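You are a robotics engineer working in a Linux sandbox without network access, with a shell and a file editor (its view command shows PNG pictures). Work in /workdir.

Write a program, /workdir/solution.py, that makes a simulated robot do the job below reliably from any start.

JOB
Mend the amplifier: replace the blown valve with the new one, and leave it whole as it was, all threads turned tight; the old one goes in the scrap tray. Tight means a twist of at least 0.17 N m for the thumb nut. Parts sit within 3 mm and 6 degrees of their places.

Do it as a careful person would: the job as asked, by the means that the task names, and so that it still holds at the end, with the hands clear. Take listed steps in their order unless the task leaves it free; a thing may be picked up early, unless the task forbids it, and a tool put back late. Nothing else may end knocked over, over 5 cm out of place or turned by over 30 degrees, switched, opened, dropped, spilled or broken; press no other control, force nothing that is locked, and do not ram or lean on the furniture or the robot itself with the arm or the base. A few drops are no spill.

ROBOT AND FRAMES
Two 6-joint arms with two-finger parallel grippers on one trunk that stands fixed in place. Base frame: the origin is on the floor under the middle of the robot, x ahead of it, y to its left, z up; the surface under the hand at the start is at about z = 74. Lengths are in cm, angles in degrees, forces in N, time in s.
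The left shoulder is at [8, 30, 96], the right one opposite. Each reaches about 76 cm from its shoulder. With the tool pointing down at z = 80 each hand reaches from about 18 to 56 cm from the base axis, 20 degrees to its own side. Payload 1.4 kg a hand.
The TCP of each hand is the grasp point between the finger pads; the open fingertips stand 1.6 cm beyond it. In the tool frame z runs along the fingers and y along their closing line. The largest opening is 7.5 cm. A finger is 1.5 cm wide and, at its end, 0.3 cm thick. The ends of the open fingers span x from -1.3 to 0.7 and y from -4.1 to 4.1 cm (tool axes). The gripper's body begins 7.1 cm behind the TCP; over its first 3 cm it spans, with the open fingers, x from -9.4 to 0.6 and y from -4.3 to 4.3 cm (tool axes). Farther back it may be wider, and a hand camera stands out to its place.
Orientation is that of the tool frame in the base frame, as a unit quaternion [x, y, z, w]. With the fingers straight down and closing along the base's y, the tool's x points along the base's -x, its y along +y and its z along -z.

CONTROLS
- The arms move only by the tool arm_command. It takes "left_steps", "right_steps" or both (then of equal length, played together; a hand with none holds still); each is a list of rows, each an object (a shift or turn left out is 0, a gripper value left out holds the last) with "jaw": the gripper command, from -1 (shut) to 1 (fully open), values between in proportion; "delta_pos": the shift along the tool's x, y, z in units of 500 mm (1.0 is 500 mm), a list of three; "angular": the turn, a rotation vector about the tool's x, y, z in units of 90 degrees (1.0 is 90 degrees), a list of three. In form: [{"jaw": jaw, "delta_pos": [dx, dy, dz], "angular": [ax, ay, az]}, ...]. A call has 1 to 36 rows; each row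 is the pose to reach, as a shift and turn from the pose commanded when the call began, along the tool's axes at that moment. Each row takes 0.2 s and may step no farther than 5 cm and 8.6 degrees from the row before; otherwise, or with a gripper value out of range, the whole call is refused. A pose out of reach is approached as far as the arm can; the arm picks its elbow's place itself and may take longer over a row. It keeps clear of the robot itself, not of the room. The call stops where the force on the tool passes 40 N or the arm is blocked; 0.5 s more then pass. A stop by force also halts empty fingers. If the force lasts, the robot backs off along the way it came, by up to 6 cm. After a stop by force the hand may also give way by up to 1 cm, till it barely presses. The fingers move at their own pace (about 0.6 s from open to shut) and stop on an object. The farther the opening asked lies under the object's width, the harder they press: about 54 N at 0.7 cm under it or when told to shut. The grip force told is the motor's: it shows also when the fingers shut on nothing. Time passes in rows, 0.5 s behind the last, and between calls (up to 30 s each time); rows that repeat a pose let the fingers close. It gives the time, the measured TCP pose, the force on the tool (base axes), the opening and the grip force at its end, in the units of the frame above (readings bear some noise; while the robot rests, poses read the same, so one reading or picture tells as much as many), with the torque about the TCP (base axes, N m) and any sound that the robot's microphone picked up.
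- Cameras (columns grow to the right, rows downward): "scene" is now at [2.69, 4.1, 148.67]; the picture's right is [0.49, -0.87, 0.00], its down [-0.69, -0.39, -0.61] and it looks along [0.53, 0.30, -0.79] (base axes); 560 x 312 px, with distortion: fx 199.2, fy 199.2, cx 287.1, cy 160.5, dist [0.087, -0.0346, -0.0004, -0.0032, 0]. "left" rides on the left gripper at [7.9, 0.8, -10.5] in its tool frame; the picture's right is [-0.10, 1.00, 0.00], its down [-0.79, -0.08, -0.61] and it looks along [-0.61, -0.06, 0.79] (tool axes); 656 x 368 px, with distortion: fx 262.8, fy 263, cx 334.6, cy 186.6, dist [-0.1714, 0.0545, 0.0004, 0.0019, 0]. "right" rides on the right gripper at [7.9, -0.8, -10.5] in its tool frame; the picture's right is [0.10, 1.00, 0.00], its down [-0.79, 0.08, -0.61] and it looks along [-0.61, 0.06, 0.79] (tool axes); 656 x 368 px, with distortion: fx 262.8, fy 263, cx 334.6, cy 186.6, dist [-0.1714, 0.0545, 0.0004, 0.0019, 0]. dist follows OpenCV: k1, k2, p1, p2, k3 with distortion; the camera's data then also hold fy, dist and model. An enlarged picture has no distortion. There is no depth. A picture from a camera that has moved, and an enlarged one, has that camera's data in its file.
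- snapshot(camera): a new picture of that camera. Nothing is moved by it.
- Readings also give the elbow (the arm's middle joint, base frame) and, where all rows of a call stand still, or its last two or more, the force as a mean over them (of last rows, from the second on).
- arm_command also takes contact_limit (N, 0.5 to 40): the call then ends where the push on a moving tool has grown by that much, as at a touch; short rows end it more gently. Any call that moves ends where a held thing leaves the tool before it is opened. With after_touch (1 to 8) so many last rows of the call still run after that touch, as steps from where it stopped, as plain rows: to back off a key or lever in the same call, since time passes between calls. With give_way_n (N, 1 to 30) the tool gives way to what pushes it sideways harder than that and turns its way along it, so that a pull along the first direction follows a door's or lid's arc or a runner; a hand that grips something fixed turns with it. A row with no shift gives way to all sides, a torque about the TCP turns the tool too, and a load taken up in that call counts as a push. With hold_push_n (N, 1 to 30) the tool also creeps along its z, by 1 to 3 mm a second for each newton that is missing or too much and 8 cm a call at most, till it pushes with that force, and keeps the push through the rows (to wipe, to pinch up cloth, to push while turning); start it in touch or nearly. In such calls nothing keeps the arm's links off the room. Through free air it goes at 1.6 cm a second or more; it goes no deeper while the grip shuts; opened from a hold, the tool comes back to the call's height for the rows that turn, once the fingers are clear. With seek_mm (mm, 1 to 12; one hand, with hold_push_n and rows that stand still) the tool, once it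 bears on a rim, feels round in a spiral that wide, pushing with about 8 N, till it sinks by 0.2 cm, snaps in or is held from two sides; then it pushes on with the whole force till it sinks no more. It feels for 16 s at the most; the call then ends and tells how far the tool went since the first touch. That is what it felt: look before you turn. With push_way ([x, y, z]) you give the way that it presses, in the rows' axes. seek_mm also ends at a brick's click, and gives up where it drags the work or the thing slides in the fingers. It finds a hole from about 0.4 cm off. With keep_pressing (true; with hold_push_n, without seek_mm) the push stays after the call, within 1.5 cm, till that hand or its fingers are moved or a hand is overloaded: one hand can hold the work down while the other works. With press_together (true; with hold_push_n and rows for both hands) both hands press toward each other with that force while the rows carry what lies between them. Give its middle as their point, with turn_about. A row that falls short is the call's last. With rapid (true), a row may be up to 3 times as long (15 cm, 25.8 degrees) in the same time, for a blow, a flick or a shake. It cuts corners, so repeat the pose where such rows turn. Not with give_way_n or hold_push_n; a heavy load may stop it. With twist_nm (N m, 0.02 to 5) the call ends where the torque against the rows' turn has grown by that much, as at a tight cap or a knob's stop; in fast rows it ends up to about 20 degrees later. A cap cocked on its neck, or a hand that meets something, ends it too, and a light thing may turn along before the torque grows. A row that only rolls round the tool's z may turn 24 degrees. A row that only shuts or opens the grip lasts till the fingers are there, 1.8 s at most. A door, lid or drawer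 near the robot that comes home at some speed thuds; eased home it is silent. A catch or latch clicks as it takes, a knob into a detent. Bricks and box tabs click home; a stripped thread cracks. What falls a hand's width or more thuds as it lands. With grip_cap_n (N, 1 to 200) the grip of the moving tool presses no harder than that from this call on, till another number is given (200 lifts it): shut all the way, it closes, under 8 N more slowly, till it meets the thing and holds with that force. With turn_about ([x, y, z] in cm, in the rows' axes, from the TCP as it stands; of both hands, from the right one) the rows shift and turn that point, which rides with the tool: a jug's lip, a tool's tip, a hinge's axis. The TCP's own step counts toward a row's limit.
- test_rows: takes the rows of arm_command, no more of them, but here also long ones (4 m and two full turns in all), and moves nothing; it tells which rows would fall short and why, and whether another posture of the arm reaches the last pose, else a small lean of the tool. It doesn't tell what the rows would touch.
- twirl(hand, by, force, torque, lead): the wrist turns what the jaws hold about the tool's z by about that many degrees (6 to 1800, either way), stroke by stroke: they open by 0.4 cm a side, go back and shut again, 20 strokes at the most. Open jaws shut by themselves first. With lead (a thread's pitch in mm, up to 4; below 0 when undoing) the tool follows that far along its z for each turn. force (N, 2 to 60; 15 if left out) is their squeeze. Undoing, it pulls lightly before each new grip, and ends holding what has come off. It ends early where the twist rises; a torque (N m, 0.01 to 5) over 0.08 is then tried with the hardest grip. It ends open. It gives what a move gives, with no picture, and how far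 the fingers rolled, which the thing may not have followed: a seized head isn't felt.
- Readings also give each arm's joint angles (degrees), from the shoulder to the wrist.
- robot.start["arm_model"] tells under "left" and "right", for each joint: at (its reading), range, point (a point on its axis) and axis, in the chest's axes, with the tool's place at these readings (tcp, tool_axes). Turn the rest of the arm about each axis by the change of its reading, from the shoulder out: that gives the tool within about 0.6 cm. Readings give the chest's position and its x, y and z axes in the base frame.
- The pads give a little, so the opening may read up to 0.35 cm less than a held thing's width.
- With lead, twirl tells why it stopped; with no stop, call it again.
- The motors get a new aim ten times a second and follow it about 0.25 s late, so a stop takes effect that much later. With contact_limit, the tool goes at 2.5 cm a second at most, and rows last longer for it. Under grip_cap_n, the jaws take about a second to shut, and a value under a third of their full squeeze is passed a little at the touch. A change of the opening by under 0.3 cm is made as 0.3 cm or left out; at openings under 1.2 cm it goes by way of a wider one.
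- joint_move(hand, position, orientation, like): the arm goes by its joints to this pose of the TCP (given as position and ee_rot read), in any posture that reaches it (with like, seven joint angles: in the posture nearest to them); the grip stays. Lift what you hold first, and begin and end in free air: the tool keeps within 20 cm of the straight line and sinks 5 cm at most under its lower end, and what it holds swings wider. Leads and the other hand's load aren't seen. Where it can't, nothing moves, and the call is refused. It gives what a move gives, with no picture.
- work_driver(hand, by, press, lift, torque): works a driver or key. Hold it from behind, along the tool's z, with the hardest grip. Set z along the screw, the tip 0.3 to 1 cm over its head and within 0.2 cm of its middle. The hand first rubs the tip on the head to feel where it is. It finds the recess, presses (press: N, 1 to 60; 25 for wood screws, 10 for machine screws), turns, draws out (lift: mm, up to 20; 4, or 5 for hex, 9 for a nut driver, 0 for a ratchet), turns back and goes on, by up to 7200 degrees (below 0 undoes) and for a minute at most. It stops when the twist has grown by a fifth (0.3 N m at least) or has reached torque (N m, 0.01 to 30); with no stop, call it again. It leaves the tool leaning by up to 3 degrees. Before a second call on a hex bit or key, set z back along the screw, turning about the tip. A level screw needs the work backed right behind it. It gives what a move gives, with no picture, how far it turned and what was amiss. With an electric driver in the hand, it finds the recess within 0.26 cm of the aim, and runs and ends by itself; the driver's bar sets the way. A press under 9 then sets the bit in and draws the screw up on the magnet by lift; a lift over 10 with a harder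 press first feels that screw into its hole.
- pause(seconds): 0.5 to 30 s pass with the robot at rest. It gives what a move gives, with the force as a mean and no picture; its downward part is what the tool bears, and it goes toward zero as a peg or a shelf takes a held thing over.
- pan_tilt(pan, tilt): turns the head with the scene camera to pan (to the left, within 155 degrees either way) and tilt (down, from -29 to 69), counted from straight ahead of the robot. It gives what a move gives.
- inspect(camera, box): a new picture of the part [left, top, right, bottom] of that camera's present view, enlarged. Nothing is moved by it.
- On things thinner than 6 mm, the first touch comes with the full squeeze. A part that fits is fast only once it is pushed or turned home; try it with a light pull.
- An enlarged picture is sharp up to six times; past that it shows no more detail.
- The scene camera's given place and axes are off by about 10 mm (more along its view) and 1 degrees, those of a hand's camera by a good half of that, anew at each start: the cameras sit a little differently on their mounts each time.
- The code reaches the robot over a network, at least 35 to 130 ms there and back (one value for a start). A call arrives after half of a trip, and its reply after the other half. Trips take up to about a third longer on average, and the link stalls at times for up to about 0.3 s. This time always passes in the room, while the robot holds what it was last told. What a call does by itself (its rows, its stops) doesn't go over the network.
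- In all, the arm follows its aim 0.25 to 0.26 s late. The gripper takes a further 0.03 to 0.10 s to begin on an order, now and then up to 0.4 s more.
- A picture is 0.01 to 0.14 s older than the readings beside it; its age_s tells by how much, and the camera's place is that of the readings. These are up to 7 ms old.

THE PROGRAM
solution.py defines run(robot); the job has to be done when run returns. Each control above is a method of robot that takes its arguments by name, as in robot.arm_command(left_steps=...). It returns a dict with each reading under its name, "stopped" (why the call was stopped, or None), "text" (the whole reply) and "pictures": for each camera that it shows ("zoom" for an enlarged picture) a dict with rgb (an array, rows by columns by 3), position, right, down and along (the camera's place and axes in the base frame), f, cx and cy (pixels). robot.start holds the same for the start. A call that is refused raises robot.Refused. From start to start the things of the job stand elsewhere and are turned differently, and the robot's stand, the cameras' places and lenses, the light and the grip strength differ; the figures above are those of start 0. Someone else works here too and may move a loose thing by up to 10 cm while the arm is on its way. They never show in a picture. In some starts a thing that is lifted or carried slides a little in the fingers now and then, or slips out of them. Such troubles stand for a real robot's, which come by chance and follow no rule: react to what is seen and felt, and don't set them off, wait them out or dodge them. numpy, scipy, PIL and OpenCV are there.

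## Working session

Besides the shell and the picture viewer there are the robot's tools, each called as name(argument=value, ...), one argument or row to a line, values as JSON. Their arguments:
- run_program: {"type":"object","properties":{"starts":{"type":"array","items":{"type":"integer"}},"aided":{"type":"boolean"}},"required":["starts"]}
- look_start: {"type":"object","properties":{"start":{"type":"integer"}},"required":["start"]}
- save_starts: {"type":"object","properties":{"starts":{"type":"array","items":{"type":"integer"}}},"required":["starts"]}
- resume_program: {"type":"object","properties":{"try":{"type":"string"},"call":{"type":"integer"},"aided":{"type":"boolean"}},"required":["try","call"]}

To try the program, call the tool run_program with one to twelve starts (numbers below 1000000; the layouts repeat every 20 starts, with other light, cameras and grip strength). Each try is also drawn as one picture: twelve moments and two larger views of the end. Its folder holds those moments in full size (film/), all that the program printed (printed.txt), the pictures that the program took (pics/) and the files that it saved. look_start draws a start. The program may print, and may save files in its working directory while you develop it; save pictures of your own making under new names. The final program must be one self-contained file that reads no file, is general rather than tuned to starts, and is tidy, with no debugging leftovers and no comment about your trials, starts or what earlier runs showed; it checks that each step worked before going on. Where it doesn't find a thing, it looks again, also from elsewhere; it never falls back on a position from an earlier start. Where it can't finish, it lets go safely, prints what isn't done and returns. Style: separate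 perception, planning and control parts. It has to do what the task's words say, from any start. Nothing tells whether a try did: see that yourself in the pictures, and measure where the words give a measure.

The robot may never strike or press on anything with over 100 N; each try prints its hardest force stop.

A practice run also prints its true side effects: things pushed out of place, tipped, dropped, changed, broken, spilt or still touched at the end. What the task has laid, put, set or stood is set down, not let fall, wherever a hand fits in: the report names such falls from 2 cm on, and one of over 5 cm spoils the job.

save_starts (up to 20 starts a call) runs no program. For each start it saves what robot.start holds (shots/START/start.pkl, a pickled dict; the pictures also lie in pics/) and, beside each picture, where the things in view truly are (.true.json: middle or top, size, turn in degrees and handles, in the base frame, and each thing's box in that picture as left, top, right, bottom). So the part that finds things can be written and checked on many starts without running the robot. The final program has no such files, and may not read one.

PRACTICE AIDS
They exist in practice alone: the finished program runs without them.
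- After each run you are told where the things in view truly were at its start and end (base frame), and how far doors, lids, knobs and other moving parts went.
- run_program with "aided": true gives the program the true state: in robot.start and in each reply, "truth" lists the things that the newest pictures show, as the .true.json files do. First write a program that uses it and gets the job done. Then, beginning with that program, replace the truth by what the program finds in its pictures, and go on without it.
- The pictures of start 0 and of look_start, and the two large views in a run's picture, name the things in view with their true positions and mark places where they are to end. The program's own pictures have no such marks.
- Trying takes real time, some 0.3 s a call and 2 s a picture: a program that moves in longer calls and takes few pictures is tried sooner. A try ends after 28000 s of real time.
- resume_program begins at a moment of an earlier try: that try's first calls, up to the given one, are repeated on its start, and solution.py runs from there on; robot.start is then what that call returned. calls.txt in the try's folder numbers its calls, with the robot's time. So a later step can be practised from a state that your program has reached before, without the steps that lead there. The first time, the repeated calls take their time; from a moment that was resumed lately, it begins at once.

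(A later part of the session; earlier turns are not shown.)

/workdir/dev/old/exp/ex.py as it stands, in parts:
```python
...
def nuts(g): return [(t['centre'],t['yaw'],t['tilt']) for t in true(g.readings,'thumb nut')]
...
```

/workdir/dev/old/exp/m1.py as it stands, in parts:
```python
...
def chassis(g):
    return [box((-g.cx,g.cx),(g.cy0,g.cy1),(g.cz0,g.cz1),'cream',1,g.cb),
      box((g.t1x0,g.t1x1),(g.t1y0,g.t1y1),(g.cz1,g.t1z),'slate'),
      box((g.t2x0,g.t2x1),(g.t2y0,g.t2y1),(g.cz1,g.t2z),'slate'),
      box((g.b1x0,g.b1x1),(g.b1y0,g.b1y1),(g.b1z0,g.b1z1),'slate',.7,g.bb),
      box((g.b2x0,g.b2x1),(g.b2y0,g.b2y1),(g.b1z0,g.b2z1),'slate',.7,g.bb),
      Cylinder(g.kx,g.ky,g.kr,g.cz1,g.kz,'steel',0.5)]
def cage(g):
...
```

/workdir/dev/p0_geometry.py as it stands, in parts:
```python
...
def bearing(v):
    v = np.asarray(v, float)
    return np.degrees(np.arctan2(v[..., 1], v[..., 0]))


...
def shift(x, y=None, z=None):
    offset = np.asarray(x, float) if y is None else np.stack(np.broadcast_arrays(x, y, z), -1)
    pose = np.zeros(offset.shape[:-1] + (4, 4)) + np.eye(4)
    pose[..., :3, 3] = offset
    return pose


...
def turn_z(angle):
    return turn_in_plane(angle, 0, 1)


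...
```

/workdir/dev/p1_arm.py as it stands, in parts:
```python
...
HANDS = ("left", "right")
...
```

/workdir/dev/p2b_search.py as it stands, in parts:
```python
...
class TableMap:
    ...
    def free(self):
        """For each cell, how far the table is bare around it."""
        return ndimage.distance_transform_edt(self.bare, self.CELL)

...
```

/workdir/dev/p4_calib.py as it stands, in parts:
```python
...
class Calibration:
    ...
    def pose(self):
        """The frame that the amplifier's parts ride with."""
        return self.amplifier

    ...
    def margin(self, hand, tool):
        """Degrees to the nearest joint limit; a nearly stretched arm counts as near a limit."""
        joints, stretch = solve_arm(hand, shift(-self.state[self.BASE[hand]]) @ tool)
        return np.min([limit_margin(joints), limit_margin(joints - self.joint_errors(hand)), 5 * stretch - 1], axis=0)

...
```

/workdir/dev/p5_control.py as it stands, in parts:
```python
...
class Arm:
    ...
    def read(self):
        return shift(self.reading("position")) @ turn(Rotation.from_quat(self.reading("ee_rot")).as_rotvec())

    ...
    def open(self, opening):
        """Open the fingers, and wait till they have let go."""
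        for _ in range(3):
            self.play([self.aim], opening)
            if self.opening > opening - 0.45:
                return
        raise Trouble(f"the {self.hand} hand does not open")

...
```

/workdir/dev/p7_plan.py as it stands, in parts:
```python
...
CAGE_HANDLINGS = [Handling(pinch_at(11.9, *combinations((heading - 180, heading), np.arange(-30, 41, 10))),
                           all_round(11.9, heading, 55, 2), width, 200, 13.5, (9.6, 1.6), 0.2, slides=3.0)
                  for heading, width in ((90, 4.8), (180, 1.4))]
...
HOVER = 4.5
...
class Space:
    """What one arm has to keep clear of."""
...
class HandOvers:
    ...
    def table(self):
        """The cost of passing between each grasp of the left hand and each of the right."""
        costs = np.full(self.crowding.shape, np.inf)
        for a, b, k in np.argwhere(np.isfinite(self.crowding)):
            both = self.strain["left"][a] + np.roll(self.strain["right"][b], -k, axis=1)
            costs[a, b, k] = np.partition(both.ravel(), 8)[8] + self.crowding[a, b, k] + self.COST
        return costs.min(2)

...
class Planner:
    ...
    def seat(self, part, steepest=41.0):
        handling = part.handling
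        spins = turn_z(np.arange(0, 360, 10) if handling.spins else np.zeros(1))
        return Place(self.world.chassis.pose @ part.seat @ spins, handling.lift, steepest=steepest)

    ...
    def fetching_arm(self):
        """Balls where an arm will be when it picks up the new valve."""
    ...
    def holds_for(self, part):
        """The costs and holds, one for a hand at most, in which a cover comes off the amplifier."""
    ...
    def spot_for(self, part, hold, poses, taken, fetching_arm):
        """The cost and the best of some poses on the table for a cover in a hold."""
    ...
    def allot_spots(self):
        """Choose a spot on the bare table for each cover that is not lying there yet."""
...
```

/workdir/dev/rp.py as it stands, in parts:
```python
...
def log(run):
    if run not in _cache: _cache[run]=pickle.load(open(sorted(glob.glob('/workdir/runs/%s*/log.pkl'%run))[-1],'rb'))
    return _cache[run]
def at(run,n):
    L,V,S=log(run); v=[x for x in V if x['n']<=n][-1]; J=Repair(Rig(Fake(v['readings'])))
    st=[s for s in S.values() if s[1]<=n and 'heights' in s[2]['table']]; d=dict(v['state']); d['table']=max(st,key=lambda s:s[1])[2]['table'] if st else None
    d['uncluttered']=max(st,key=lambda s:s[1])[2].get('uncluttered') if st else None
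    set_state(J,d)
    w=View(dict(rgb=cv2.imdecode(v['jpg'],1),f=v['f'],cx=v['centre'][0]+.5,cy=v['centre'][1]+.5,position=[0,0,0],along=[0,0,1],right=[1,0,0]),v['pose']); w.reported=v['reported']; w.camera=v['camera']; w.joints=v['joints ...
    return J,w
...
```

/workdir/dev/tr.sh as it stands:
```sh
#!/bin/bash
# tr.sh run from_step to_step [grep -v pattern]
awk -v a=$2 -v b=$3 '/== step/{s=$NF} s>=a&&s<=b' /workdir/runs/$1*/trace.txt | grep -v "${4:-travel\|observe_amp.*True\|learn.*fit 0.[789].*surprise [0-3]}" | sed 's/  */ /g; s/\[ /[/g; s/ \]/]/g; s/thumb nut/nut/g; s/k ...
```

```bash
cd /workdir/dev; cat > t.py <<'E'
exec(open('/workdir/dev/rp.py').read())
np.set_printoptions(precision=2,suppress=True,linewidth=200)
for n in (41,233):
    J,w=at('033_start55',n); W=J.world; C=J.calibration; P=J.planner
    print(n, W.chassis.pose[:3,3], bearing(W.chassis.pose[:3,0]), 'handling', [W.cage.handling is h for h in CAGE_HANDLINGS], [(t.name,t.known,t.pose[:3,3]) for t in W.things])
    for h in CAGE_HANDLINGS:
        W.cage.handling=h; print(P.holds_for(W.cage))
        outer=W.covers[:3]
        for hand in HANDS:
            sp=Space(W,hand,outer); tools=P.seat(W.cage).poses@h.grasps[:,None]
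            print(hand,'margin',sp.margin(tools,h.lift).ravel()); 
        P.allot_spots(); print({k.name:v[:3,3] for k,v in P.spots.items()})
E
OMP_NUM_THREADS=1 python3 t.py
```

```text
41 [ 48.41 -21.87  73.95] -138.1041715330649 handling [True, False] [('amplifier', True, array([ 48.41, -21.87,  73.95])), ('thumb nut', False, array([ 53.48, -17.33,  89.95])), ('thumb nut', False, array([ 43.35, -26.41,  89.95])), ('guard cage', False, array([ 48.41, -21.87,  79.35])), ('keeper bar', False, array([ 48.41, -21.87,  88.15])), ('valve shield', False, array([ 48.41, -21.87,  79.35])), ('blown valve', False, array([ 48.41, -21.87,  79.45])), ('new valve', True, array([ 34.5 , -41.92,  75.63])), ('scrap tray', True, array([ 22.3 , -44.92,  74.13])), ('valve stand', True, array([ 41.43, -44.26,  73.98]))]
[(np.float64(10.01572669864062), Hold(hand='right', grasp=np.int64(0)))]
left margin [ -59.37  -59.27  -68.27  -89.59 -109.8  -128.52 -145.42 -160.23 -172.26 -159.64 -144.73 -127.75 -108.96  -88.69  -67.34  -45.39]
right margin [  9.84   1.59  -8.08 -22.41 -32.97 -37.51 -42.8  -48.93 -39.   -34.15 -29.85 -26.03 -22.6  -13.3    0.54  10.2 ]
{'guard cage': array([46., -8., 74.]), 'thumb nut': array([ 36., -36.,  74.]), 'valve shield': array([ 45., -58.,  74.]), 'keeper bar': array([ 31., -23.,  74.])}
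[(np.float64(5.519429029015387), Hold(hand='right', grasp=np.int64(14)))]
left margin [-110.71 -110.49 -110.27 -109.97 -109.56 -109.07 -108.56 -108.18 -104.34 -105.63 -106.98 -108.32 -109.61 -110.84 -112.08 -113.46]
right margin [-27.66 -28.08 -29.51 -31.71 -36.38 -42.63 -49.02 -55.57 -53.61 -44.77 -34.15 -25.18 -19.35   1.18  18.48  33.54]
{'guard cage': array([46., -8., 74.]), 'thumb nut': array([ 36., -36.,  74.]), 'valve shield': array([ 45., -58.,  74.]), 'keeper bar': array([ 31., -23.,  74.])}
233 [ 48.69 -20.79  73.99] -142.68435528702403 handling [True, False] [('amplifier', True, array([ 48.69, -20.79,  73.99])), ('thumb nut', True, array([ 31.6 , -32.66,  74.02])), ('thumb nut', True, array([ 35.65, -37.49,  74.02])), ('guard cage', True, array([ 48.69, -20.79,  79.39])), ('keeper bar', False, array([ 48.69, -20.79,  88.19])), ('valve shield', False, array([ 48.69, -20.79,  79.39])), ('blown valve', False, array([ 48.69, -20.79,  79.49])), ('new valve', True, array([ 34.5 , -41.92,  75.63])), ('scrap tray', True, array([ 22.3 , -44.92,  74.13])), ('valve stand', True, array([ 41.43, -44.26,  73.98]))]
[]
left margin [ -62.81  -62.69  -65.59  -86.87 -107.03 -125.7  -142.54 -157.3  -169.27 -156.7  -141.85 -124.93 -106.2   -85.98  -64.66  -42.72]
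right margin [  2.83  -4.41 -13.87 -28.67 -31.96 -35.95 -40.81 -46.66 -37.73 -33.28 -29.46 -26.2  -23.41 -21.03  -8.07   1.14]
{'valve shield': array([ 45., -58.,  74.]), 'keeper bar': array([48., -6., 74.])}
[(np.float64(5.219276838694784), Hold(hand='right', grasp=np.int64(14)))]
left margin [-101.04 -102.46 -103.95 -105.42 -106.85 -108.22 -109.6  -111.1  -108.41 -108.09 -107.75 -107.33 -106.79 -106.17 -105.52 -104.99]
right margin [-35.06 -35.21 -36.3  -38.08 -40.4  -43.28 -49.81 -56.38 -58.92 -49.66 -38.48 -25.53 -18.8    0.37  19.53  35.61]
{'guard cage': array([48., -6., 74.]), 'valve shield': array([ 45., -58.,  74.]), 'keeper bar': array([ 33., -20.,  74.])}
```

```bash
cd /workdir/dev; grep -n "== step\|TROUBLE" ../runs/033_start52/trace.txt | cut -c1-150; W=190 ./tr.sh 033_start52 12 13 | head -70
```

```text
1:   0    0.0 == step 0
47:  41   56.7 == step 1
85:  96  156.7 == step 2
127: 168  275.7 == step 3
152: 190  304.6 == step 4
177: 212  331.7 == step 5
205: 236  364.2 == step 6
239: 271  426.1 == step 7
296: 343  532.6 == step 8
332: 384  583.1 == step 9
363: 415  627.7 == step 10
394: 453  674.4 == step 11
462: 557  845.8 == step 12
483: 572  865.0       !! TROUBLE the left arm was stopped (stopped in row 12 (left hand): the held thing left the tool; the commanded pose is now the 
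514: 606  901.8       !! TROUBLE the left arm was stopped (stopped in row 1 (left hand): the held thing left the tool; the commanded pose is now the m
518: 607  902.3     !! TROUBLE the left arm was stopped (stopped in row 1 (left hand): the held thing left the tool; the commanded pose is now the mea
549: 639  937.1       !! TROUBLE the left arm was stopped (stopped in row 1 (left hand): the held thing left the tool; the commanded pose is now the m
580: 668  969.3       !! TROUBLE the left arm was stopped (stopped in row 1 (left hand): the held thing left the tool; the commanded pose is now the m
584: 669  969.8     !! TROUBLE the left arm was stopped (stopped in row 1 (left hand): the held thing left the tool; the commanded pose is now the mea
 557 845.8 == step 12
 557 845.8 fit_nut(nut)
 557 845.8 bring(nut, ., l0)
 557 845.8 transfer(nut, .) -> l2 cost 6.1 
 557 845.8 grasp(nut, l2, @[44.1 35.4 74.])
 559 850.5 fit_resting(view559, nut, @[44.1 35.4 74.], 0.60, 4) -> fit 0.94/226 
 559 850.5 sight(nut, left) -> nut at [43.85 34.83 74.49] err [-0.05 0.03 -0.11] tilt 0.6/0 
 561 851.6 fit_resting(view561, nut, @[43.8 34.8 73.8], 0.60, 4) -> fit 0.93/243 
 561 851.6 sight(nut, left) -> nut at [43.86 34.82 74.49] err [-0.04 0.02 -0.11] tilt 0.6/0 
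 564 853.3 fit_resting(view564, nut, @[43.9 34.8 73.8], 0.60, 4) -> fit 0.92/255 
 564 853.3 seems_moved(left, nut) -> False nut at [43.86 34.82 74.49] err [-0.04 0.02 -0.11] tilt 0.6/0 
 569 858.7 close 30 width 2.36 grip 26.8
 569 858.7 -> True nut at [43.86 34.82 74.49] err [-0.04 0.02 -0.11] tilt 0.6/0 
 569 858.7 lift(left, nut)
 571 861.2 -> nut at [43.72 34.67 78.45] err [-0.08 -0.13 -0.05] tilt 1.4/1 
 571 861.2 transfer(nut, .) -> l2 cost 3.9 
 571 861.2 strokes(nut, l2) -> (l2,315,510) 
 571 861.2 mate(left, nut, @[42.1 20.6 89.9], 0.60)
 572 865.0 !! stopped: stopped in row 12 (left hand): the held thing left the tool; the commanded pose is now the measured one
 572 865.0 heard thud
 572 865.0 !! TROUBLE the left arm was stopped (stopped in row 12 (left hand): the held thing left the tool; the commanded pose is now the measured one)
 572 865.0 recover(nut)
 572 865.0 back_off()
 580 874.1 survey((amplifier), (nut))
 584 875.3 observe_amplifier(view584) -> fit 0.94/596 
 587 879.3 find_near(left, nut, @[46. 7.6 91.2]) -> nut at [45.39 7.86 91.84] err [-1.01 0.36 1.24] tilt 0.0/0 
 587 879.3 look_closely(nut) -> nut at [45.39 7.86 91.84] err [-1.01 0.36 1.24] tilt 0.0/0 
 587 879.3 find_near(scene, nut, @[46. 7.4 91.2]) -> nut at [45.39 7.86 91.84] err [-1.01 0.36 1.24] tilt 0.0/0 
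 587 879.3 find_in(view583, nut) -> nut at [45.39 7.86 91.84] err [-1.01 0.36 1.24] tilt 0.0/0 
 591 884.1 fit_nut(nut)
 591 884.1 bring(nut, ., l0)
 591 884.1 transfer(nut, .) -> l0 cost 1.9 
 591 884.1 grasp(nut, l0, @[45.4 7.9 91.2])
 593 888.6 fit_resting(view593, nut, @[45.4 7.9 91.2], 0.60, 4) -> fit 0.98/203 
 593 888.6 sight(nut, left) -> nut at [46.74 7.79 90.98] err [0.34 0.29 0.38] tilt 0.7/0 
 593 888.6 -> False nut at [46.74 7.79 90.98] err [0.34 0.29 0.38] tilt 0.7/0 
 593 888.6 transfer(nut, .) -> l2 cost 5.2 
 593 888.6 grasp(nut, l2, @[46.7 7.8 90.3])
 595 889.9 fit_resting(view595, nut, @[46.7 7.8 90.3], 0.60, 4) -> fit 0.95/214 
 595 889.9 sight(nut, left) -> nut at [47. 7.75 90.72] err [0.6 0.25 0.12] tilt 0.3/0 
 599 892.7 fit_resting(view599, nut, @[47. 7.8 90.1], 0.60, 4) -> fit 0.95/225 
 599 892.7 seems_moved(left, nut) -> False nut at [47. 7.75 90.72] err [0.6 0.25 0.12] tilt 0.3/0 
 603 897.8 close 30 width 2.38 grip 26.8
 603 897.8 -> True nut at [47. 7.75 90.72] err [0.6 0.25 0.12] tilt 0.3/0 
 603 897.8 lift(left, nut)
 606 901.8 !! stopped: stopped in row 1 (left hand): the held thing left the tool; the commanded pose is now the measured one
 606 901.8 !! TROUBLE the left arm was stopped (stopped in row 1 (left hand): the held thing left the tool; the commanded pose is now the measured one)
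 606 901.8 recover(nut)
 606 901.8 back_off()
 607 902.3 !! stopped: stopped in row 1 (left hand): the held thing left the tool; the commanded pose is now the measured one
 607 902.3 !! TROUBLE the left arm was stopped (stopped in row 1 (left hand): the held thing left the tool; the commanded pose is now the measured one)
 607 902.3 recover(nut)
 607 902.3 back_off()
 615 910.6 survey((amplifier), (nut))
 619 911.8 observe_amplifier(view619) -> fit 0.95/604 
 622 915.8 find_near(left, nut, @[45.9 7.6 91.2]) -> nut at [45.32 8.29 91.85] err [-1.08 0.79 1.25] tilt 0.0/0 
 622 915.8 look_closely(nut) -> nut at [45.32 8.29 91.85] err [-1.08 0.79 1.25] tilt 0.0/0 
 622 915.8 find_near(scene, nut, @[46. 7.5 91.2]) -> nut at [45.32 8.29 91.85] err [-1.08 0.79 1.25] tilt 0.0/0 
 622 915.8 find_in(view618, nut) -> nut at [45.32 8.29 91.85] err [-1.08 0.79 1.25] tilt 0.0/0 
 626 920.5 fit_nut(nut)
 626 920.5 bring(nut, ., l0)
 626 920.5 transfer(nut, .) -> l0 cost 1.4 
 626 920.5 grasp(nut, l0, @[45.3 8.3 91.2])
 628 925.0 fit_resting(view628, nut, @[45.3 8.3 91.2], 0.60, 4) -> fit 0.97/198 
 628 925.0 sight(nut, left) -> nut at [46.71 7.82 90.99] err [0.31 0.32 0.39] tilt 0.7/0 
 628 925.0 -> False nut at [46.71 7.82 90.99] err [0.31 0.32 0.39] tilt 0.7/0 
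 628 925.0 transfer(nut, .) -> l2 cost 5.2 
 628 925.0 grasp(nut, l2, @[46.7 7.8 90.3])
 630 926.4 fit_resting(view630, nut, @[46.7 7.8 90.3], 0.60, 4) -> fit 0.96/219 
 630 926.4 sight(nut, left) -> nut at [46.93 7.69 90.73] err [0.53 0.19 0.13] tilt 0.3/0 
```

```bash
cd /workdir/dev; grep -n "TROUBLE" ../runs/033_start59/trace.txt | cut -c1-150; W=190 ./tr.sh 033_start59 2 2 stroke | head -60;  W=190 ./tr.sh 033_start59 7 7 | head -90
```

```text
120: 172  282.6     !! TROUBLE found no way to put the thumb nut aside
293: 348  549.9     !! TROUBLE the right arm was stopped (stopped in row 6 (right hand): the arm was blocked; the commanded pose is now the measured o
 102 171.0 == step 2
 102 171.0 take_off(nut)
 102 171.0 unscrew(nut)
 102 171.0 grasp(nut, l1, @[44.5 2.5 89.9])
 103 175.1 travel(left, @[44.3 2.7 96.2], 3.75) -> None 
 104 175.1 observe_amplifier(view104) -> fit 0.93/437 
 109 181.2 close 30 width 2.38 grip 26.5
 109 181.2 -> True nut at [44.54 2.56 90.53] err [0.84 -0.54 -0.07] tilt 0.0/0 
 110 181.2 observe_amplifier(view110) -> fit 0.89/495 
 111 181.2 fit_gripped(view111, nut, 0.25, 2.50) -> fit 0.96/239 
 111 181.2 bias [-0.01 -0.01 0.01 -0.2 -0.13 0.06] nut at [44.54 2.56 90.53] err [0.84 -0.54 -0.07] tilt 0.0/0
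 116 187.5 observe_amplifier(view116) -> fit 0.87/358 
 136 219.6 observe_amplifier(view136) -> fit 0.84/329 
 154 250.2 observe_amplifier(view154) -> fit 0.83/343 
 172 282.6 comes_off() -> True 
 172 282.6 transfer(new, ., (nut,nut,cage,bar)) -> r9>l37>r1 cost 36.2 
 172 282.6 allot_spots() -> None cpu 2.4
 172 282.6 bring(nut, .)
 172 282.6 !! TROUBLE found no way to put the nut aside
 172 282.6 recover(nut)
 172 282.6 back_off()
 174 286.6 survey((amplifier), ())
 178 287.8 observe_amplifier(view178) -> fit 0.87/585 
 179 295.4 travel(left, @[23.2 54.6 102.]) -> None 
 182 296.5 take_off(nut)
 182 296.5 transfer(new, ., (nut,nut,cage,bar)) -> r9>l37>r1 cost 36.2 
 182 296.5 allot_spots() -> None cpu 2.1
 182 296.5 bring(nut, .)
 182 296.5 transfer(nut, .) -> l1 cost 1.7 
 184 310.0 travel(left, @[41.8 -6.7 80.8]) -> None 
 185 310.0 fit_gripped(view185, nut, 0.25, 2.50) -> fit 0.90/226 
 185 310.0 sight_load(left, nut) -> nut at [41.94 -6.92 79.61] err [0.84 -0.62 -0.09] tilt 1.0/1 
 185 310.0 set_down(left, nut, @[42. -7. 74.4])
 191 318.0 release(left, nut) -> nut at [42.11 -7.12 74.7] err [0.81 -0.72 0.1] tilt 0.3/0 
 191 318.0 -> nut at [42.11 -7.12 74.7] err [0.81 -0.72 0.1] tilt 0.0/0 
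 192 318.0 fit_resting(view192, nut, @[42.1 -7.1 74.], 0.60, 4) -> fit 0.87/220 
 192 318.0 sight(nut, left) -> nut at [42.07 -7.2 74.63] err [0.77 -0.8 0.03] tilt 0.2/0 
 192 318.0 stand_up(nut)
 284 458.7 == step 7
 284 458.7 fit_part(new)
 284 458.7 bring(new, ., None)
 284 458.7 transfer(new, .) -> r9>l37>r1 cost 35.8 
 284 458.7 grasp(new, r9, @[77.5 -22.4 75.7])
 286 463.2 fit_resting(view286, new, @[77.5 -22.4 75.7], 0.60, 4) -> fit 0.92/160 
 286 463.2 sight(new, right) -> new at [73.2 -23.35 75.36] err [0.4 -1.35 -0.24] tilt 91.8/92 
 288 464.5 fit_resting(view288, new, @[77.1 -22.7 75.5], 0.60, 4) -> fit 0.93/162 
 288 464.5 sight(new, right) -> new at [73.33 -23.53 75.37] err [0.53 -1.53 -0.23] tilt 92.0/92 
 291 466.4 fit_resting(view291, new, @[77.3 -22.9 75.5], 0.60, 4) -> fit 0.94/184 
 291 466.4 seems_moved(right, new) -> False new at [73.33 -23.53 75.37] err [0.53 -1.53 -0.23] tilt 92.0/92 
 296 472.5 close 25 width 2.81 grip 21.8
 296 472.5 -> True new at [73.33 -23.53 75.37] err [0.53 -1.43 -0.23] tilt 92.0/92 
 296 472.5 lift(right, new)
 299 475.7 -> new at [73.4 -23.64 80.09] err [0.5 -1.54 -0.21] tilt 92.0/92 
 299 475.7 transfer(new, .) -> r9>l37>r1 cost 32.0 
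 299 475.7 hand_over(new, r9, l37)
 300 475.7 fit_gripped(view300, new, 0.25, 2.50) -> fit 0.86/195 
 300 475.7 sight_load(right, new) -> new at [73.05 -23.64 80.15] err [0.15 -1.54 -0.15] tilt 91.1/92 
 310 493.3 close 25 width 3.12 grip 21.5
 312 495.9 transfer(new, .) -> l37>r1 cost 17.9 
 312 495.9 hand_over(new, l37, r1)
 313 495.9 fit_gripped(view313, new, 0.25, 2.50) -> fit 0.69/88 
 313 495.9 fit_gripped(view313, new, 0.80, 12) -> fit 0.65/79 
 313 495.9 sight_load(left, new) -> new at [33.48 0.06 99.26] err [1.08 -0.64 -0.14] tilt 41.3/45 
 323 515.0 close 25 width 2.77 grip 20.3
 325 517.6 transfer(new, .) -> r1 cost 4.1 
 326 520.9 mate(right, new, @[44. 9.2 79.4])
 328 523.8 observe_amplifier(view328) -> fit 0.88/302 
 329 523.8 fit_gripped(view329, new, 0.25, 2.50) -> fit 0.86/117 
 329 523.8 sight_load(right, new) -> new at [43.73 9.17 90.68] err [0.93 -0.73 -0.22] tilt 0.5/3 
 334 530.3 lower (1.75,2.35) -> [-0.08 0.1 2.21] F [0.6 0.9 0.9] [([43.2, 9.9, 85.8], 3)]
 335 530.3 observe_amplifier(view335) -> fit 0.85/297 
 343 541.5 lower (-0.60,0.68) -> [0.01 -0.16 0.06] F [-2. -3.6 3.4] [([43.0, 9.7, 83.7], 3)]
 344 542.6 -> new at [43.95 9.15 83.39] err [0.95 -0.55 -0.31] tilt 0.0/3 
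 344 542.6 press_home(right, new)
 345 543.9 close 40 width 2.77 grip 33.8
 346 545.7 push 12 moved [-0.41 0.51 0.34] [-0.09 -0.15 -0.31] F [1.6 1.5 11.3]
 347 547.5 push 21 moved [-0.73 1.43 0.46] [-0.4 -0.38 -0.75] F [0.1 0.1 19.8]
 348 549.9 !! stopped: stopped in row 6 (right hand): the arm was blocked; the commanded pose is now the measured one
 348 549.9 heard snap
 348 549.9 !! TROUBLE the right arm was stopped (stopped in row 6 (right hand): the arm was blocked; the commanded pose is now the measured one)
 348 549.9 recover(new)
 348 549.9 back_off()
 353 559.5 survey((amplifier), ())
 357 560.6 observe_amplifier(view357) -> fit 0.97/482 
 360 562.2 fit_part(new)
 360 562.2 pressing(new) -> (l0,@[43.9 9.2 79.4]) 
 360 562.2 grasp(new, l0, @[43.9 9.2 79.4])
 362 569.0 observe_amplifier(view362) -> fit 0.87/316 
 366 574.6 close 25 width 2.81 grip 21.6
 366 574.6 -> True new at [43.92 9.16 83.39] err [0.82 -0.74 -0.11] tilt 0.0/0 
 366 574.6 press_home(left, new)
 367 575.4 close 40 width 2.77 grip 34.6
 368 577.2 push 12 moved [0.28 0.35 -0.13] [0.01 0.16 -0.1] F [-3.6 1.8 9.]
 369 579.0 push 21 moved [0.5 0.61 -0.16] [-0.06 0.22 -0.17] F [-2. -0.1 18.2]
 370 580.8 push 27 moved [0.71 0.88 -0.2] [-0.31 0.33 -0.38] F [0.2 -1.1 24.6]
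 371 582.7 push 32 moved [1.21 1.35 -0.35] [-0.48 0.41 -0.79] F [1.9 -1. 27.7]
 372 584.5 push 36 moved [1.35 1.37 -0.53] [-0.48 0.46 -0.83] F [3.4 -2.9 32.5]
 373 586.3 push 0 moved [0.08 0.2 -0.19] [0.08 0.13 -0.02] F [0.8 -1.3 -1.3]
 374 588.1 push -5 moved [0.01 -0.01 -0.] [0.05 -0.03 0.04] F [-5.1 1.5 -7.]
 375 589.9 push 3 moved [0.14 0.17 -0.02] [-0.01 0.01 -0.03] F [-1.1 0.8 2.3]
 378 593.6 release(left, new, amplifier) -> new at [43.92 9.16 83.39] err [0.82 -0.74 -0.11] tilt 0.0/0 
 378 593.6 check_seated(left, new)
 379 593.6 observe_amplifier(view379) -> fit 0.90/310 
 380 593.6 fit_seated(view380, new) -> fit 0.95/145 
```

```bash
cd /workdir/dev; W=190 ./tr.sh 033_start59 0 1 "stroke \|learn\|fit_fingers" | tail -32; cat > t.py <<'E'
exec(open('/workdir/dev/rp.py').read())
np.set_printoptions(precision=2,suppress=True,linewidth=200)
L,V,S=log('033_start59')
for s in (1,2,3): print(s,S[s][1],{k:v[:3,3] for k,v in S[s][2]['spots'].items()})
J,w=at('033_start59',154); W=J.world; C=J.calibration; P=J.planner
print([(t.name,t.known,t.pose[:3,3]) for t in W.things])
P.allot_spots(); print({k.name:v[:3,3] for k,v in P.spots.items()})
import cv2
fr=W.table.free(); im=np.dstack([np.clip(fr*40,0,255),W.table.bare*120,np.clip(W.table.heights*15,0,255)]).astype(np.uint8)
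cv2.imwrite('/workdir/pics/a.png',cv2.resize(im[::-1,::-1],None,fx=3,fy=3,interpolation=0))
E
OMP_NUM_THREADS=1 python3 t.py; cat p2b_search.py | sed -n 1,110p
```

```text
 38 53.2 find_in(view34, valve stand) -> valve stand at [79.69 -14.16 74.99] 
 41 59.3 transfer(new, ., (nut,nut,cage,bar)) -> r9>l37>r1 cost 36.2 cpu 2.5
 41 59.3 strokes(nut) -> (l0,320,535) 
 41 59.3 strokes(nut) -> (l1,340,480) 
 41 59.3 allot_spots() -> None cpu 5.5
 41 59.3 == step 1
 41 59.3 take_off(nut)
 41 59.3 unscrew(nut)
 41 59.3 strokes(nut, None) -> (l0,320,535) 
 41 59.3 grasp(nut, l0, @[43.6 16.1 89.9])
 42 68.8 travel(left, @[43.4 16.2 96.2], 3.75) -> None 
 43 68.8 observe_amplifier(view43) -> fit 0.87/714 
 48 74.9 close 30 width 2.34 grip 28.4
 48 74.9 -> True nut at [43.5 16.13 90.54] err [1. -0.57 -0.06] tilt 0.0/0 
 49 74.9 observe_amplifier(view49) -> fit 0.88/663 
 50 74.9 fit_gripped(view50, nut, 0.25, 2.50) -> fit 0.90/228 
 50 74.9 bias [-0.02 0.02 0.03 0. -0.34 0.] nut at [43.49 16.14 90.54] err [0.99 -0.56 -0.06] tilt 0.0/0
 55 82.1 observe_amplifier(view55) -> fit 0.82/553 
 75 120.3 observe_amplifier(view75) -> fit 0.81/559 
 93 157.8 comes_off() -> True 
 93 157.8 transfer(nut, .) -> l0 cost 0.5 
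 93 157.8 bring(nut, .)
 93 157.8 transfer(nut, .) -> l0 cost 0.5 
 94 163.1 travel(left, @[46.7 28. 80.7]) -> None 
 95 163.1 fit_gripped(view95, nut, 0.25, 2.50) -> fit 0.92/214 
 95 163.1 sight_load(left, nut) -> nut at [47.41 27.75 79.75] err [1.21 -0.25 -0.25] tilt 0.8/1 
 95 163.1 set_down(left, nut, @[47. 28. 74.4])
 101 171.0 release(left, nut) -> nut at [47.06 28.03 74.38] err [1.16 -0.27 -0.22] tilt 0.3/0 
 101 171.0 -> nut at [47.06 28.03 74.38] err [1.16 -0.27 -0.22] tilt 0.0/0 
 102 171.0 fit_resting(view102, nut, @[47.1 28. 73.7], 0.60, 4) -> fit 0.89/222 
 102 171.0 sight(nut, left) -> nut at [47.03 28.02 74.44] err [1.13 -0.28 -0.16] tilt 0.2/0 
 102 171.0 stand_up(nut)
1 41 {3: array([33.,  5., 74.]), 1: array([47., 28., 74.]), 5: array([25.,  8., 74.]), 4: array([44., 30., 74.])}
2 102 {3: array([33.,  5., 74.]), 1: array([47., 28., 74.]), 5: array([25.,  8., 74.]), 4: array([44., 30., 74.])}
3 192 {3: array([33.,  4., 74.]), 2: array([42., -7., 74.]), 5: array([33., 17., 74.]), 4: array([43., 30., 74.])}
[('amplifier', True, array([44.03,  9.35, 73.88])), ('thumb nut', True, array([47.03, 28.02, 74.02])), ('thumb nut', True, array([44.53,  2.57, 90.29])), ('guard cage', False, array([44.03,  9.35, 79.28])), ('keeper bar', False, array([44.03,  9.35, 88.08])), ('valve shield', False, array([44.03,  9.35, 79.28])), ('blown valve', False, array([44.03,  9.35, 79.38])), ('new valve', True, array([ 77.49, -22.35,  75.68])), ('scrap tray', True, array([ 61.81, -15.28,  73.86])), ('valve stand', True, array([ 79.69, -14.16,  74.09]))]
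{'guard cage': array([33.,  5., 74.]), 'valve shield': array([25.,  8., 74.]), 'keeper bar': array([44., 30., 74.])}


# =============================================================================
# Perception: finding things on the table by their colours
# =============================================================================

def table_grid(centre, half, cell, height=TABLE):
    steps = np.arange(-round(half / cell), round(half / cell) + 1) * cell
    return np.stack(np.broadcast_arrays(centre[0] + steps[:, None], centre[1] + steps, height), -1)


def shade_and_tint(rgb, table_colour):
    """Brightness and hue of colours, measured against the table's."""
    ratio = np.asarray(rgb, float) / table_colour
    mean = ratio.mean(-1, keepdims=True)
    return np.log(mean[..., 0] + 0.1), (ratio - mean) / (mean + 0.15)


def likeness(shade, tint, name):
    own_shade, own_tint = shade_and_tint(COLOURS[name], COLOURS["table"])
    strength = np.linalg.norm(own_tint)
    spread_shade, spread_tint = 0.2 + 0.25 * strength + 0.06 * abs(own_shade), 0.09 + 0.22 * strength
    square = ((shade - own_shade) / spread_shade) ** 2 + ((tint - own_tint) ** 2).sum(-1) / spread_tint ** 2
    return np.exp(-0.5 * square)


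def commonest_grey(rgb):
    rgb = rgb[(np.abs(warmth(rgb)) < 0.3) & (rgb.mean(1) > 45)]
    if len(rgb) < 20:
        return np.array(COLOURS["table"], float)
    some = rgb[::len(rgb) // 600 + 1]
    shade, tint = shade_and_tint(some, np.median(rgb, axis=0))
    traits = np.column_stack([shade / 0.12, tint / 0.025])
    near = cdist(traits, traits) < 1
    return some[near[near.sum(1).argmax()]].mean(0)


def search(view, table, solids, attitudes, centre, radius, others=(), count=3):
    """The likeliest (score, pose) pairs for a body that rests on a table within `radius` of `centre`."""
    corners = apply(attitudes, corners_of(solids))
    extent, height = np.linalg.norm(corners[..., :2], axis=-1).max(), corners[..., 2].max() / 2
    cell = extent / 13
    half = extent + 1.2 * height + 3 * cell
    places = table_grid(centre, radius, cell)
    pattern = view.project(table_grid(centre, half, cell, TABLE + height))[0]
    ground = table_grid(centre, cell * (len(places) // 2 + len(pattern) // 2), cell, TABLE + height)
    pixels, depth = view.project(ground)
    hidden = view.cast(pixels.reshape(-1, 2), others)[0].reshape(depth.shape) < depth + 2 * height
    known = view.contains(pixels) & (depth > 2) & ~hidden
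    blur = round(max(0.5, 0.35 * cell * view.f / max(np.median(depth), 2)), 1)
    shade, tint = shade_and_tint(view.colours(pixels, blur), table.colour_in(view))
    bare = likeness(shade, tint, "table")
    evidence = {solid.colour: known * (likeness(shade, tint, solid.colour) - 0.5 * bare)
                for solid in solids if solid.weight}
    evidence["table"] = known * (bare - 0.5)
    scores = []
    for attitude in attitudes:
        names = view.cast(pattern.reshape(-1, 2), [(shift(*centre[:2], TABLE) @ attitude, solids)])[1]
        names = names.reshape(pattern.shape[:2])
        masks = {name: names == name for name in evidence}
        masks["table"] = ndimage.binary_dilation(names != "table", iterations=3) & masks["table"]
        weights = {name: np.sqrt(mask.sum()) for name, mask in masks.items()}
        scores.append(sum(cv2.matchTemplate(evidence[name].astype(np.float32), mask.astype(np.float32), cv2.TM_CCORR)
                          / max(weights[name], 1) for name, mask in masks.items()) / sum(weights.values()))
    scores, found = np.where(table.lookup(table.beyond, places, False), -1, scores), []
    for _ in range(count):
        best, row, column = np.unravel_index(scores.argmax(), scores.shape)
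        found.append((scores[best, row, column], shift(places[row, column]) @ attitudes[best]))
        alike = np.einsum("nij,ij->n", attitudes[:, :3, :3], attitudes[best, :3, :3]) > 2
        scores[alike[:, None, None] & (np.linalg.norm(places - places[row, column], axis=-1) < extent / 2)] = -1
    return found


def scan(view, table, solids, attitudes, others, count):
    """Like `search`, over all of the work area that the view shows."""
    pitch = 0.4 * (view.pose[2, 3] - TABLE)
    centres = table_grid((47, 0), 70, pitch).reshape(-1, 3) + [pitch / 2, pitch / 2, 0]
    pixels, depth = view.project(centres)
    centres = centres[view.contains(pixels, -30) & (depth > 2) & (np.abs(centres[:, :2] - (50, 0)) < (45, 68)).all(1)]
    rough = [hit for centre in centres
             for hit in search(view, table, solids, attitudes, centre, 0.55 * pitch, others, 2)]
    found = []
    for _, guess in sorted(rough, key=lambda hit: -hit[0])[:2 * count]:
        score, pose = search(view, table, solids, attitudes, guess[:3, 3], 4, others, 1)[0]
        if all((np.array(gap(pose, other)) > (2.5, 40)).any() for _, other in found):
            found.append((score, pose))
    return sorted(found, key=lambda hit: -hit[0])[:count]


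class TableMap:
    """Where the table is bare, and how high unknown things on it can be."""

    CELL, HIGHEST = 0.5, 30

    def __init__(self):
        self.points = table_grid((50, 0), 80, self.CELL)[70:270]
        self.bare = np.zeros(self.points.shape[:2], bool)
        self.beyond = np.zeros(self.bare.shape, bool)
        self.explained = np.zeros(self.bare.shape, bool)
        self.inland = np.zeros(self.bare.shape)
        self.tops = np.zeros(self.bare.shape)
        self.bound = np.full(self.bare.shape, float(self.HIGHEST))
        self.distances = np.full((*self.bare.shape, self.HIGHEST + 6), 99.0)

    def lookup(self, values, points, outside):
        """The values of the cells under base-frame points."""
        index = np.rint((points[..., :2] - self.points[0, 0, :2]) / self.CELL).astype(int)
        inside = ((index >= 0) & (index < self.bare.shape)).all(-1)
        index = np.where(inside[..., None], index, 0)
        if values.ndim == 3:
```

```bash
cd /workdir/dev; sed -n 110,170p p2b_search.py; cat > t.py <<'E'
exec(open('/workdir/dev/rp.py').read())
np.set_printoptions(precision=2,suppress=True,linewidth=200)
J,w=at('033_start59',154); W=J.world; C=J.calibration; P=J.planner
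table=W.table
points = table.points[::2, ::2][(table.free() > 2)[::2, ::2]]
points = points[np.linalg.norm(points - W.chassis.pose[:3, 3], axis=1) < 42]
lattice = (shift(points)[:, None] @ turn_z(np.arange(0, 360, 15))).reshape(-1, 4, 4)
part=W.nuts[1]; hold=P.holds_for(part)[0][1]; print(hold,len(points))
space=Space(W,hold.hand,[part]); grasp=part.handling.grasps[hold.grasp]
m=space.margin(lattice@grasp,HOVER); print((m>6).sum())
print(P.spot_for(part,hold,lattice,[],None))
print(P.spot_for(part,hold,lattice,[(shift(33,5,74)@W.cage.pose@shift(-W.cage.pose[:3,3]),W.cage.bulk)],None))
P.allot_spots(); print(P.spot_for(part,hold,lattice,[(P.spots[W.cage],W.cage.bulk)],P.fetching_arm()))
E
OMP_NUM_THREADS=1 python3 t.py
```

```text
        if values.ndim == 3:
            layer = np.clip(np.rint(points[..., 2] - TABLE), 0, values.shape[2] - 1).astype(int)
            return np.where(inside, values[index[..., 0], index[..., 1], layer], outside)
        return np.where(inside, values[index[..., 0], index[..., 1]], outside)

    def colour_in(self, view):
        """The colour that a view shows the table in."""
        if view.table_colour is None:
            points = self.points[self.bare] if self.bare.any() else table_grid((50, 0), 26, 1)
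            pixels, depth = view.project(points.reshape(-1, 3)[:30000])
            view.table_colour = commonest_grey(view.colours(pixels[None], 1.5)[0][view.contains(pixels) & (depth > 2)])
        return view.table_colour

    def update(self, view, table_colour, things, hands):
        """Take in a view that shows the (pose, solids) pairs of known things and of the hands."""
        pixels, depth = view.project(self.points)
        seen = view.contains(pixels, 2) & (depth > 2) & (np.linalg.norm(self.points - view.pose[:3, 3], axis=-1) < 130)
        known, own = np.zeros_like(seen), np.zeros_like(seen)
        known[seen] = view.cast(pixels[seen], things)[0] < np.inf
        own[seen] = view.cast(pixels[seen], hands)[0] < np.inf
        blur = round(max(0.7, 0.45 * self.CELL * view.f / np.median(depth[seen])), 1)
        shade, tint = shade_and_tint(view.colours(pixels, blur), table_colour)
        traits = np.dstack([shade, 3 * tint])
        rough = np.linalg.norm(ndimage.morphological_gradient(traits, (3, 3, 1)), axis=-1)
        plain = seen & ~known & ~own & (rough < 0.085) & (np.linalg.norm(tint, axis=-1) < 0.07)
        patches, count = ndimage.label(ndimage.binary_opening(plain, np.ones((3, 3))))
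        halo, bare = ndimage.binary_dilation(known, iterations=8), np.zeros_like(seen)
        for patch in (patches == label for label in np.unique(patches[halo | self.bare]) if label):
            if patch.sum() > 60 and np.linalg.norm(np.median(tint[patch], axis=0)) < 0.03:
                bare |= patch
        bare = ndimage.binary_dilation(bare, np.ones((3, 3)))
        explained = bare | ndimage.binary_dilation(known, iterations=5) | ndimage.binary_dilation(own, iterations=6)
        standing = ndimage.binary_opening(seen & ~explained, np.ones((3, 3)))
        self.bare |= bare
        self.explained |= explained
        eye = view.pose[:3, 3]
        for height in np.arange(0, min(self.HIGHEST, 0.7 * (eye[2] - TABLE))):
            behind = eye + (self.points + height * UP - eye) * (eye[2] - TABLE) / (eye[2] - TABLE - height)
            self.bound[self.lookup(bare, behind, False) & (self.bound > height)] = height
            standing &= ~self.lookup(explained, behind, False)
            self.tops[standing & (self.tops <= height)] = height + 1
        extent = np.zeros(self.bare.shape, np.uint8)
        if self.bare.any():
            cv2.fillConvexPoly(extent, cv2.convexHull(np.argwhere(self.bare)[:, ::-1].astype(np.int32)), 1)
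        self.beyond = seen & (extent == 0) & self.bare.any()
        self.inland = ndimage.distance_transform_edt(extent, self.CELL)
        self.heights = np.minimum(self.bound, self.tops) * (self.inland > 2)
        empty = self.heights[..., None] <= np.arange(self.distances.shape[2])
        if not empty.all():
            self.distances = ndimage.distance_transform_edt(empty, (self.CELL, self.CELL, 1))

    def free(self):
        """For each cell, how far the table is bare around it."""
        return ndimage.distance_transform_edt(self.bare, self.CELL)

    def distance(self, points):
        """How far base-frame points are from unknown things."""
        return self.lookup(self.distances, points, 99.0)
Hold(hand='left', grasp=1) 998
6402
(np.float64(6.3842869981200865), array([[ 0.71,  0.71,  0.  , 32.  ],
       [-0.71,  0.71,  0.  ,  8.  ],
       [ 0.  ,  0.  ,  1.  , 74.  ],
       [ 0.  ,  0.  ,  0.  ,  1.  ]]))
(np.float64(6.3842869981200865), array([[ 0.71,  0.71,  0.  , 32.  ],
       [-0.71,  0.71,  0.  ,  8.  ],
       [ 0.  ,  0.  ,  1.  , 74.  ],
       [ 0.  ,  0.  ,  0.  ,  1.  ]]))
(np.float64(inf), array([[ 1.,  0.,  0., 23.],
       [ 0.,  1.,  0.,  6.],
       [ 0.,  0.,  1., 74.],
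       [ 0.,  0.,  0.,  1.]]))
```

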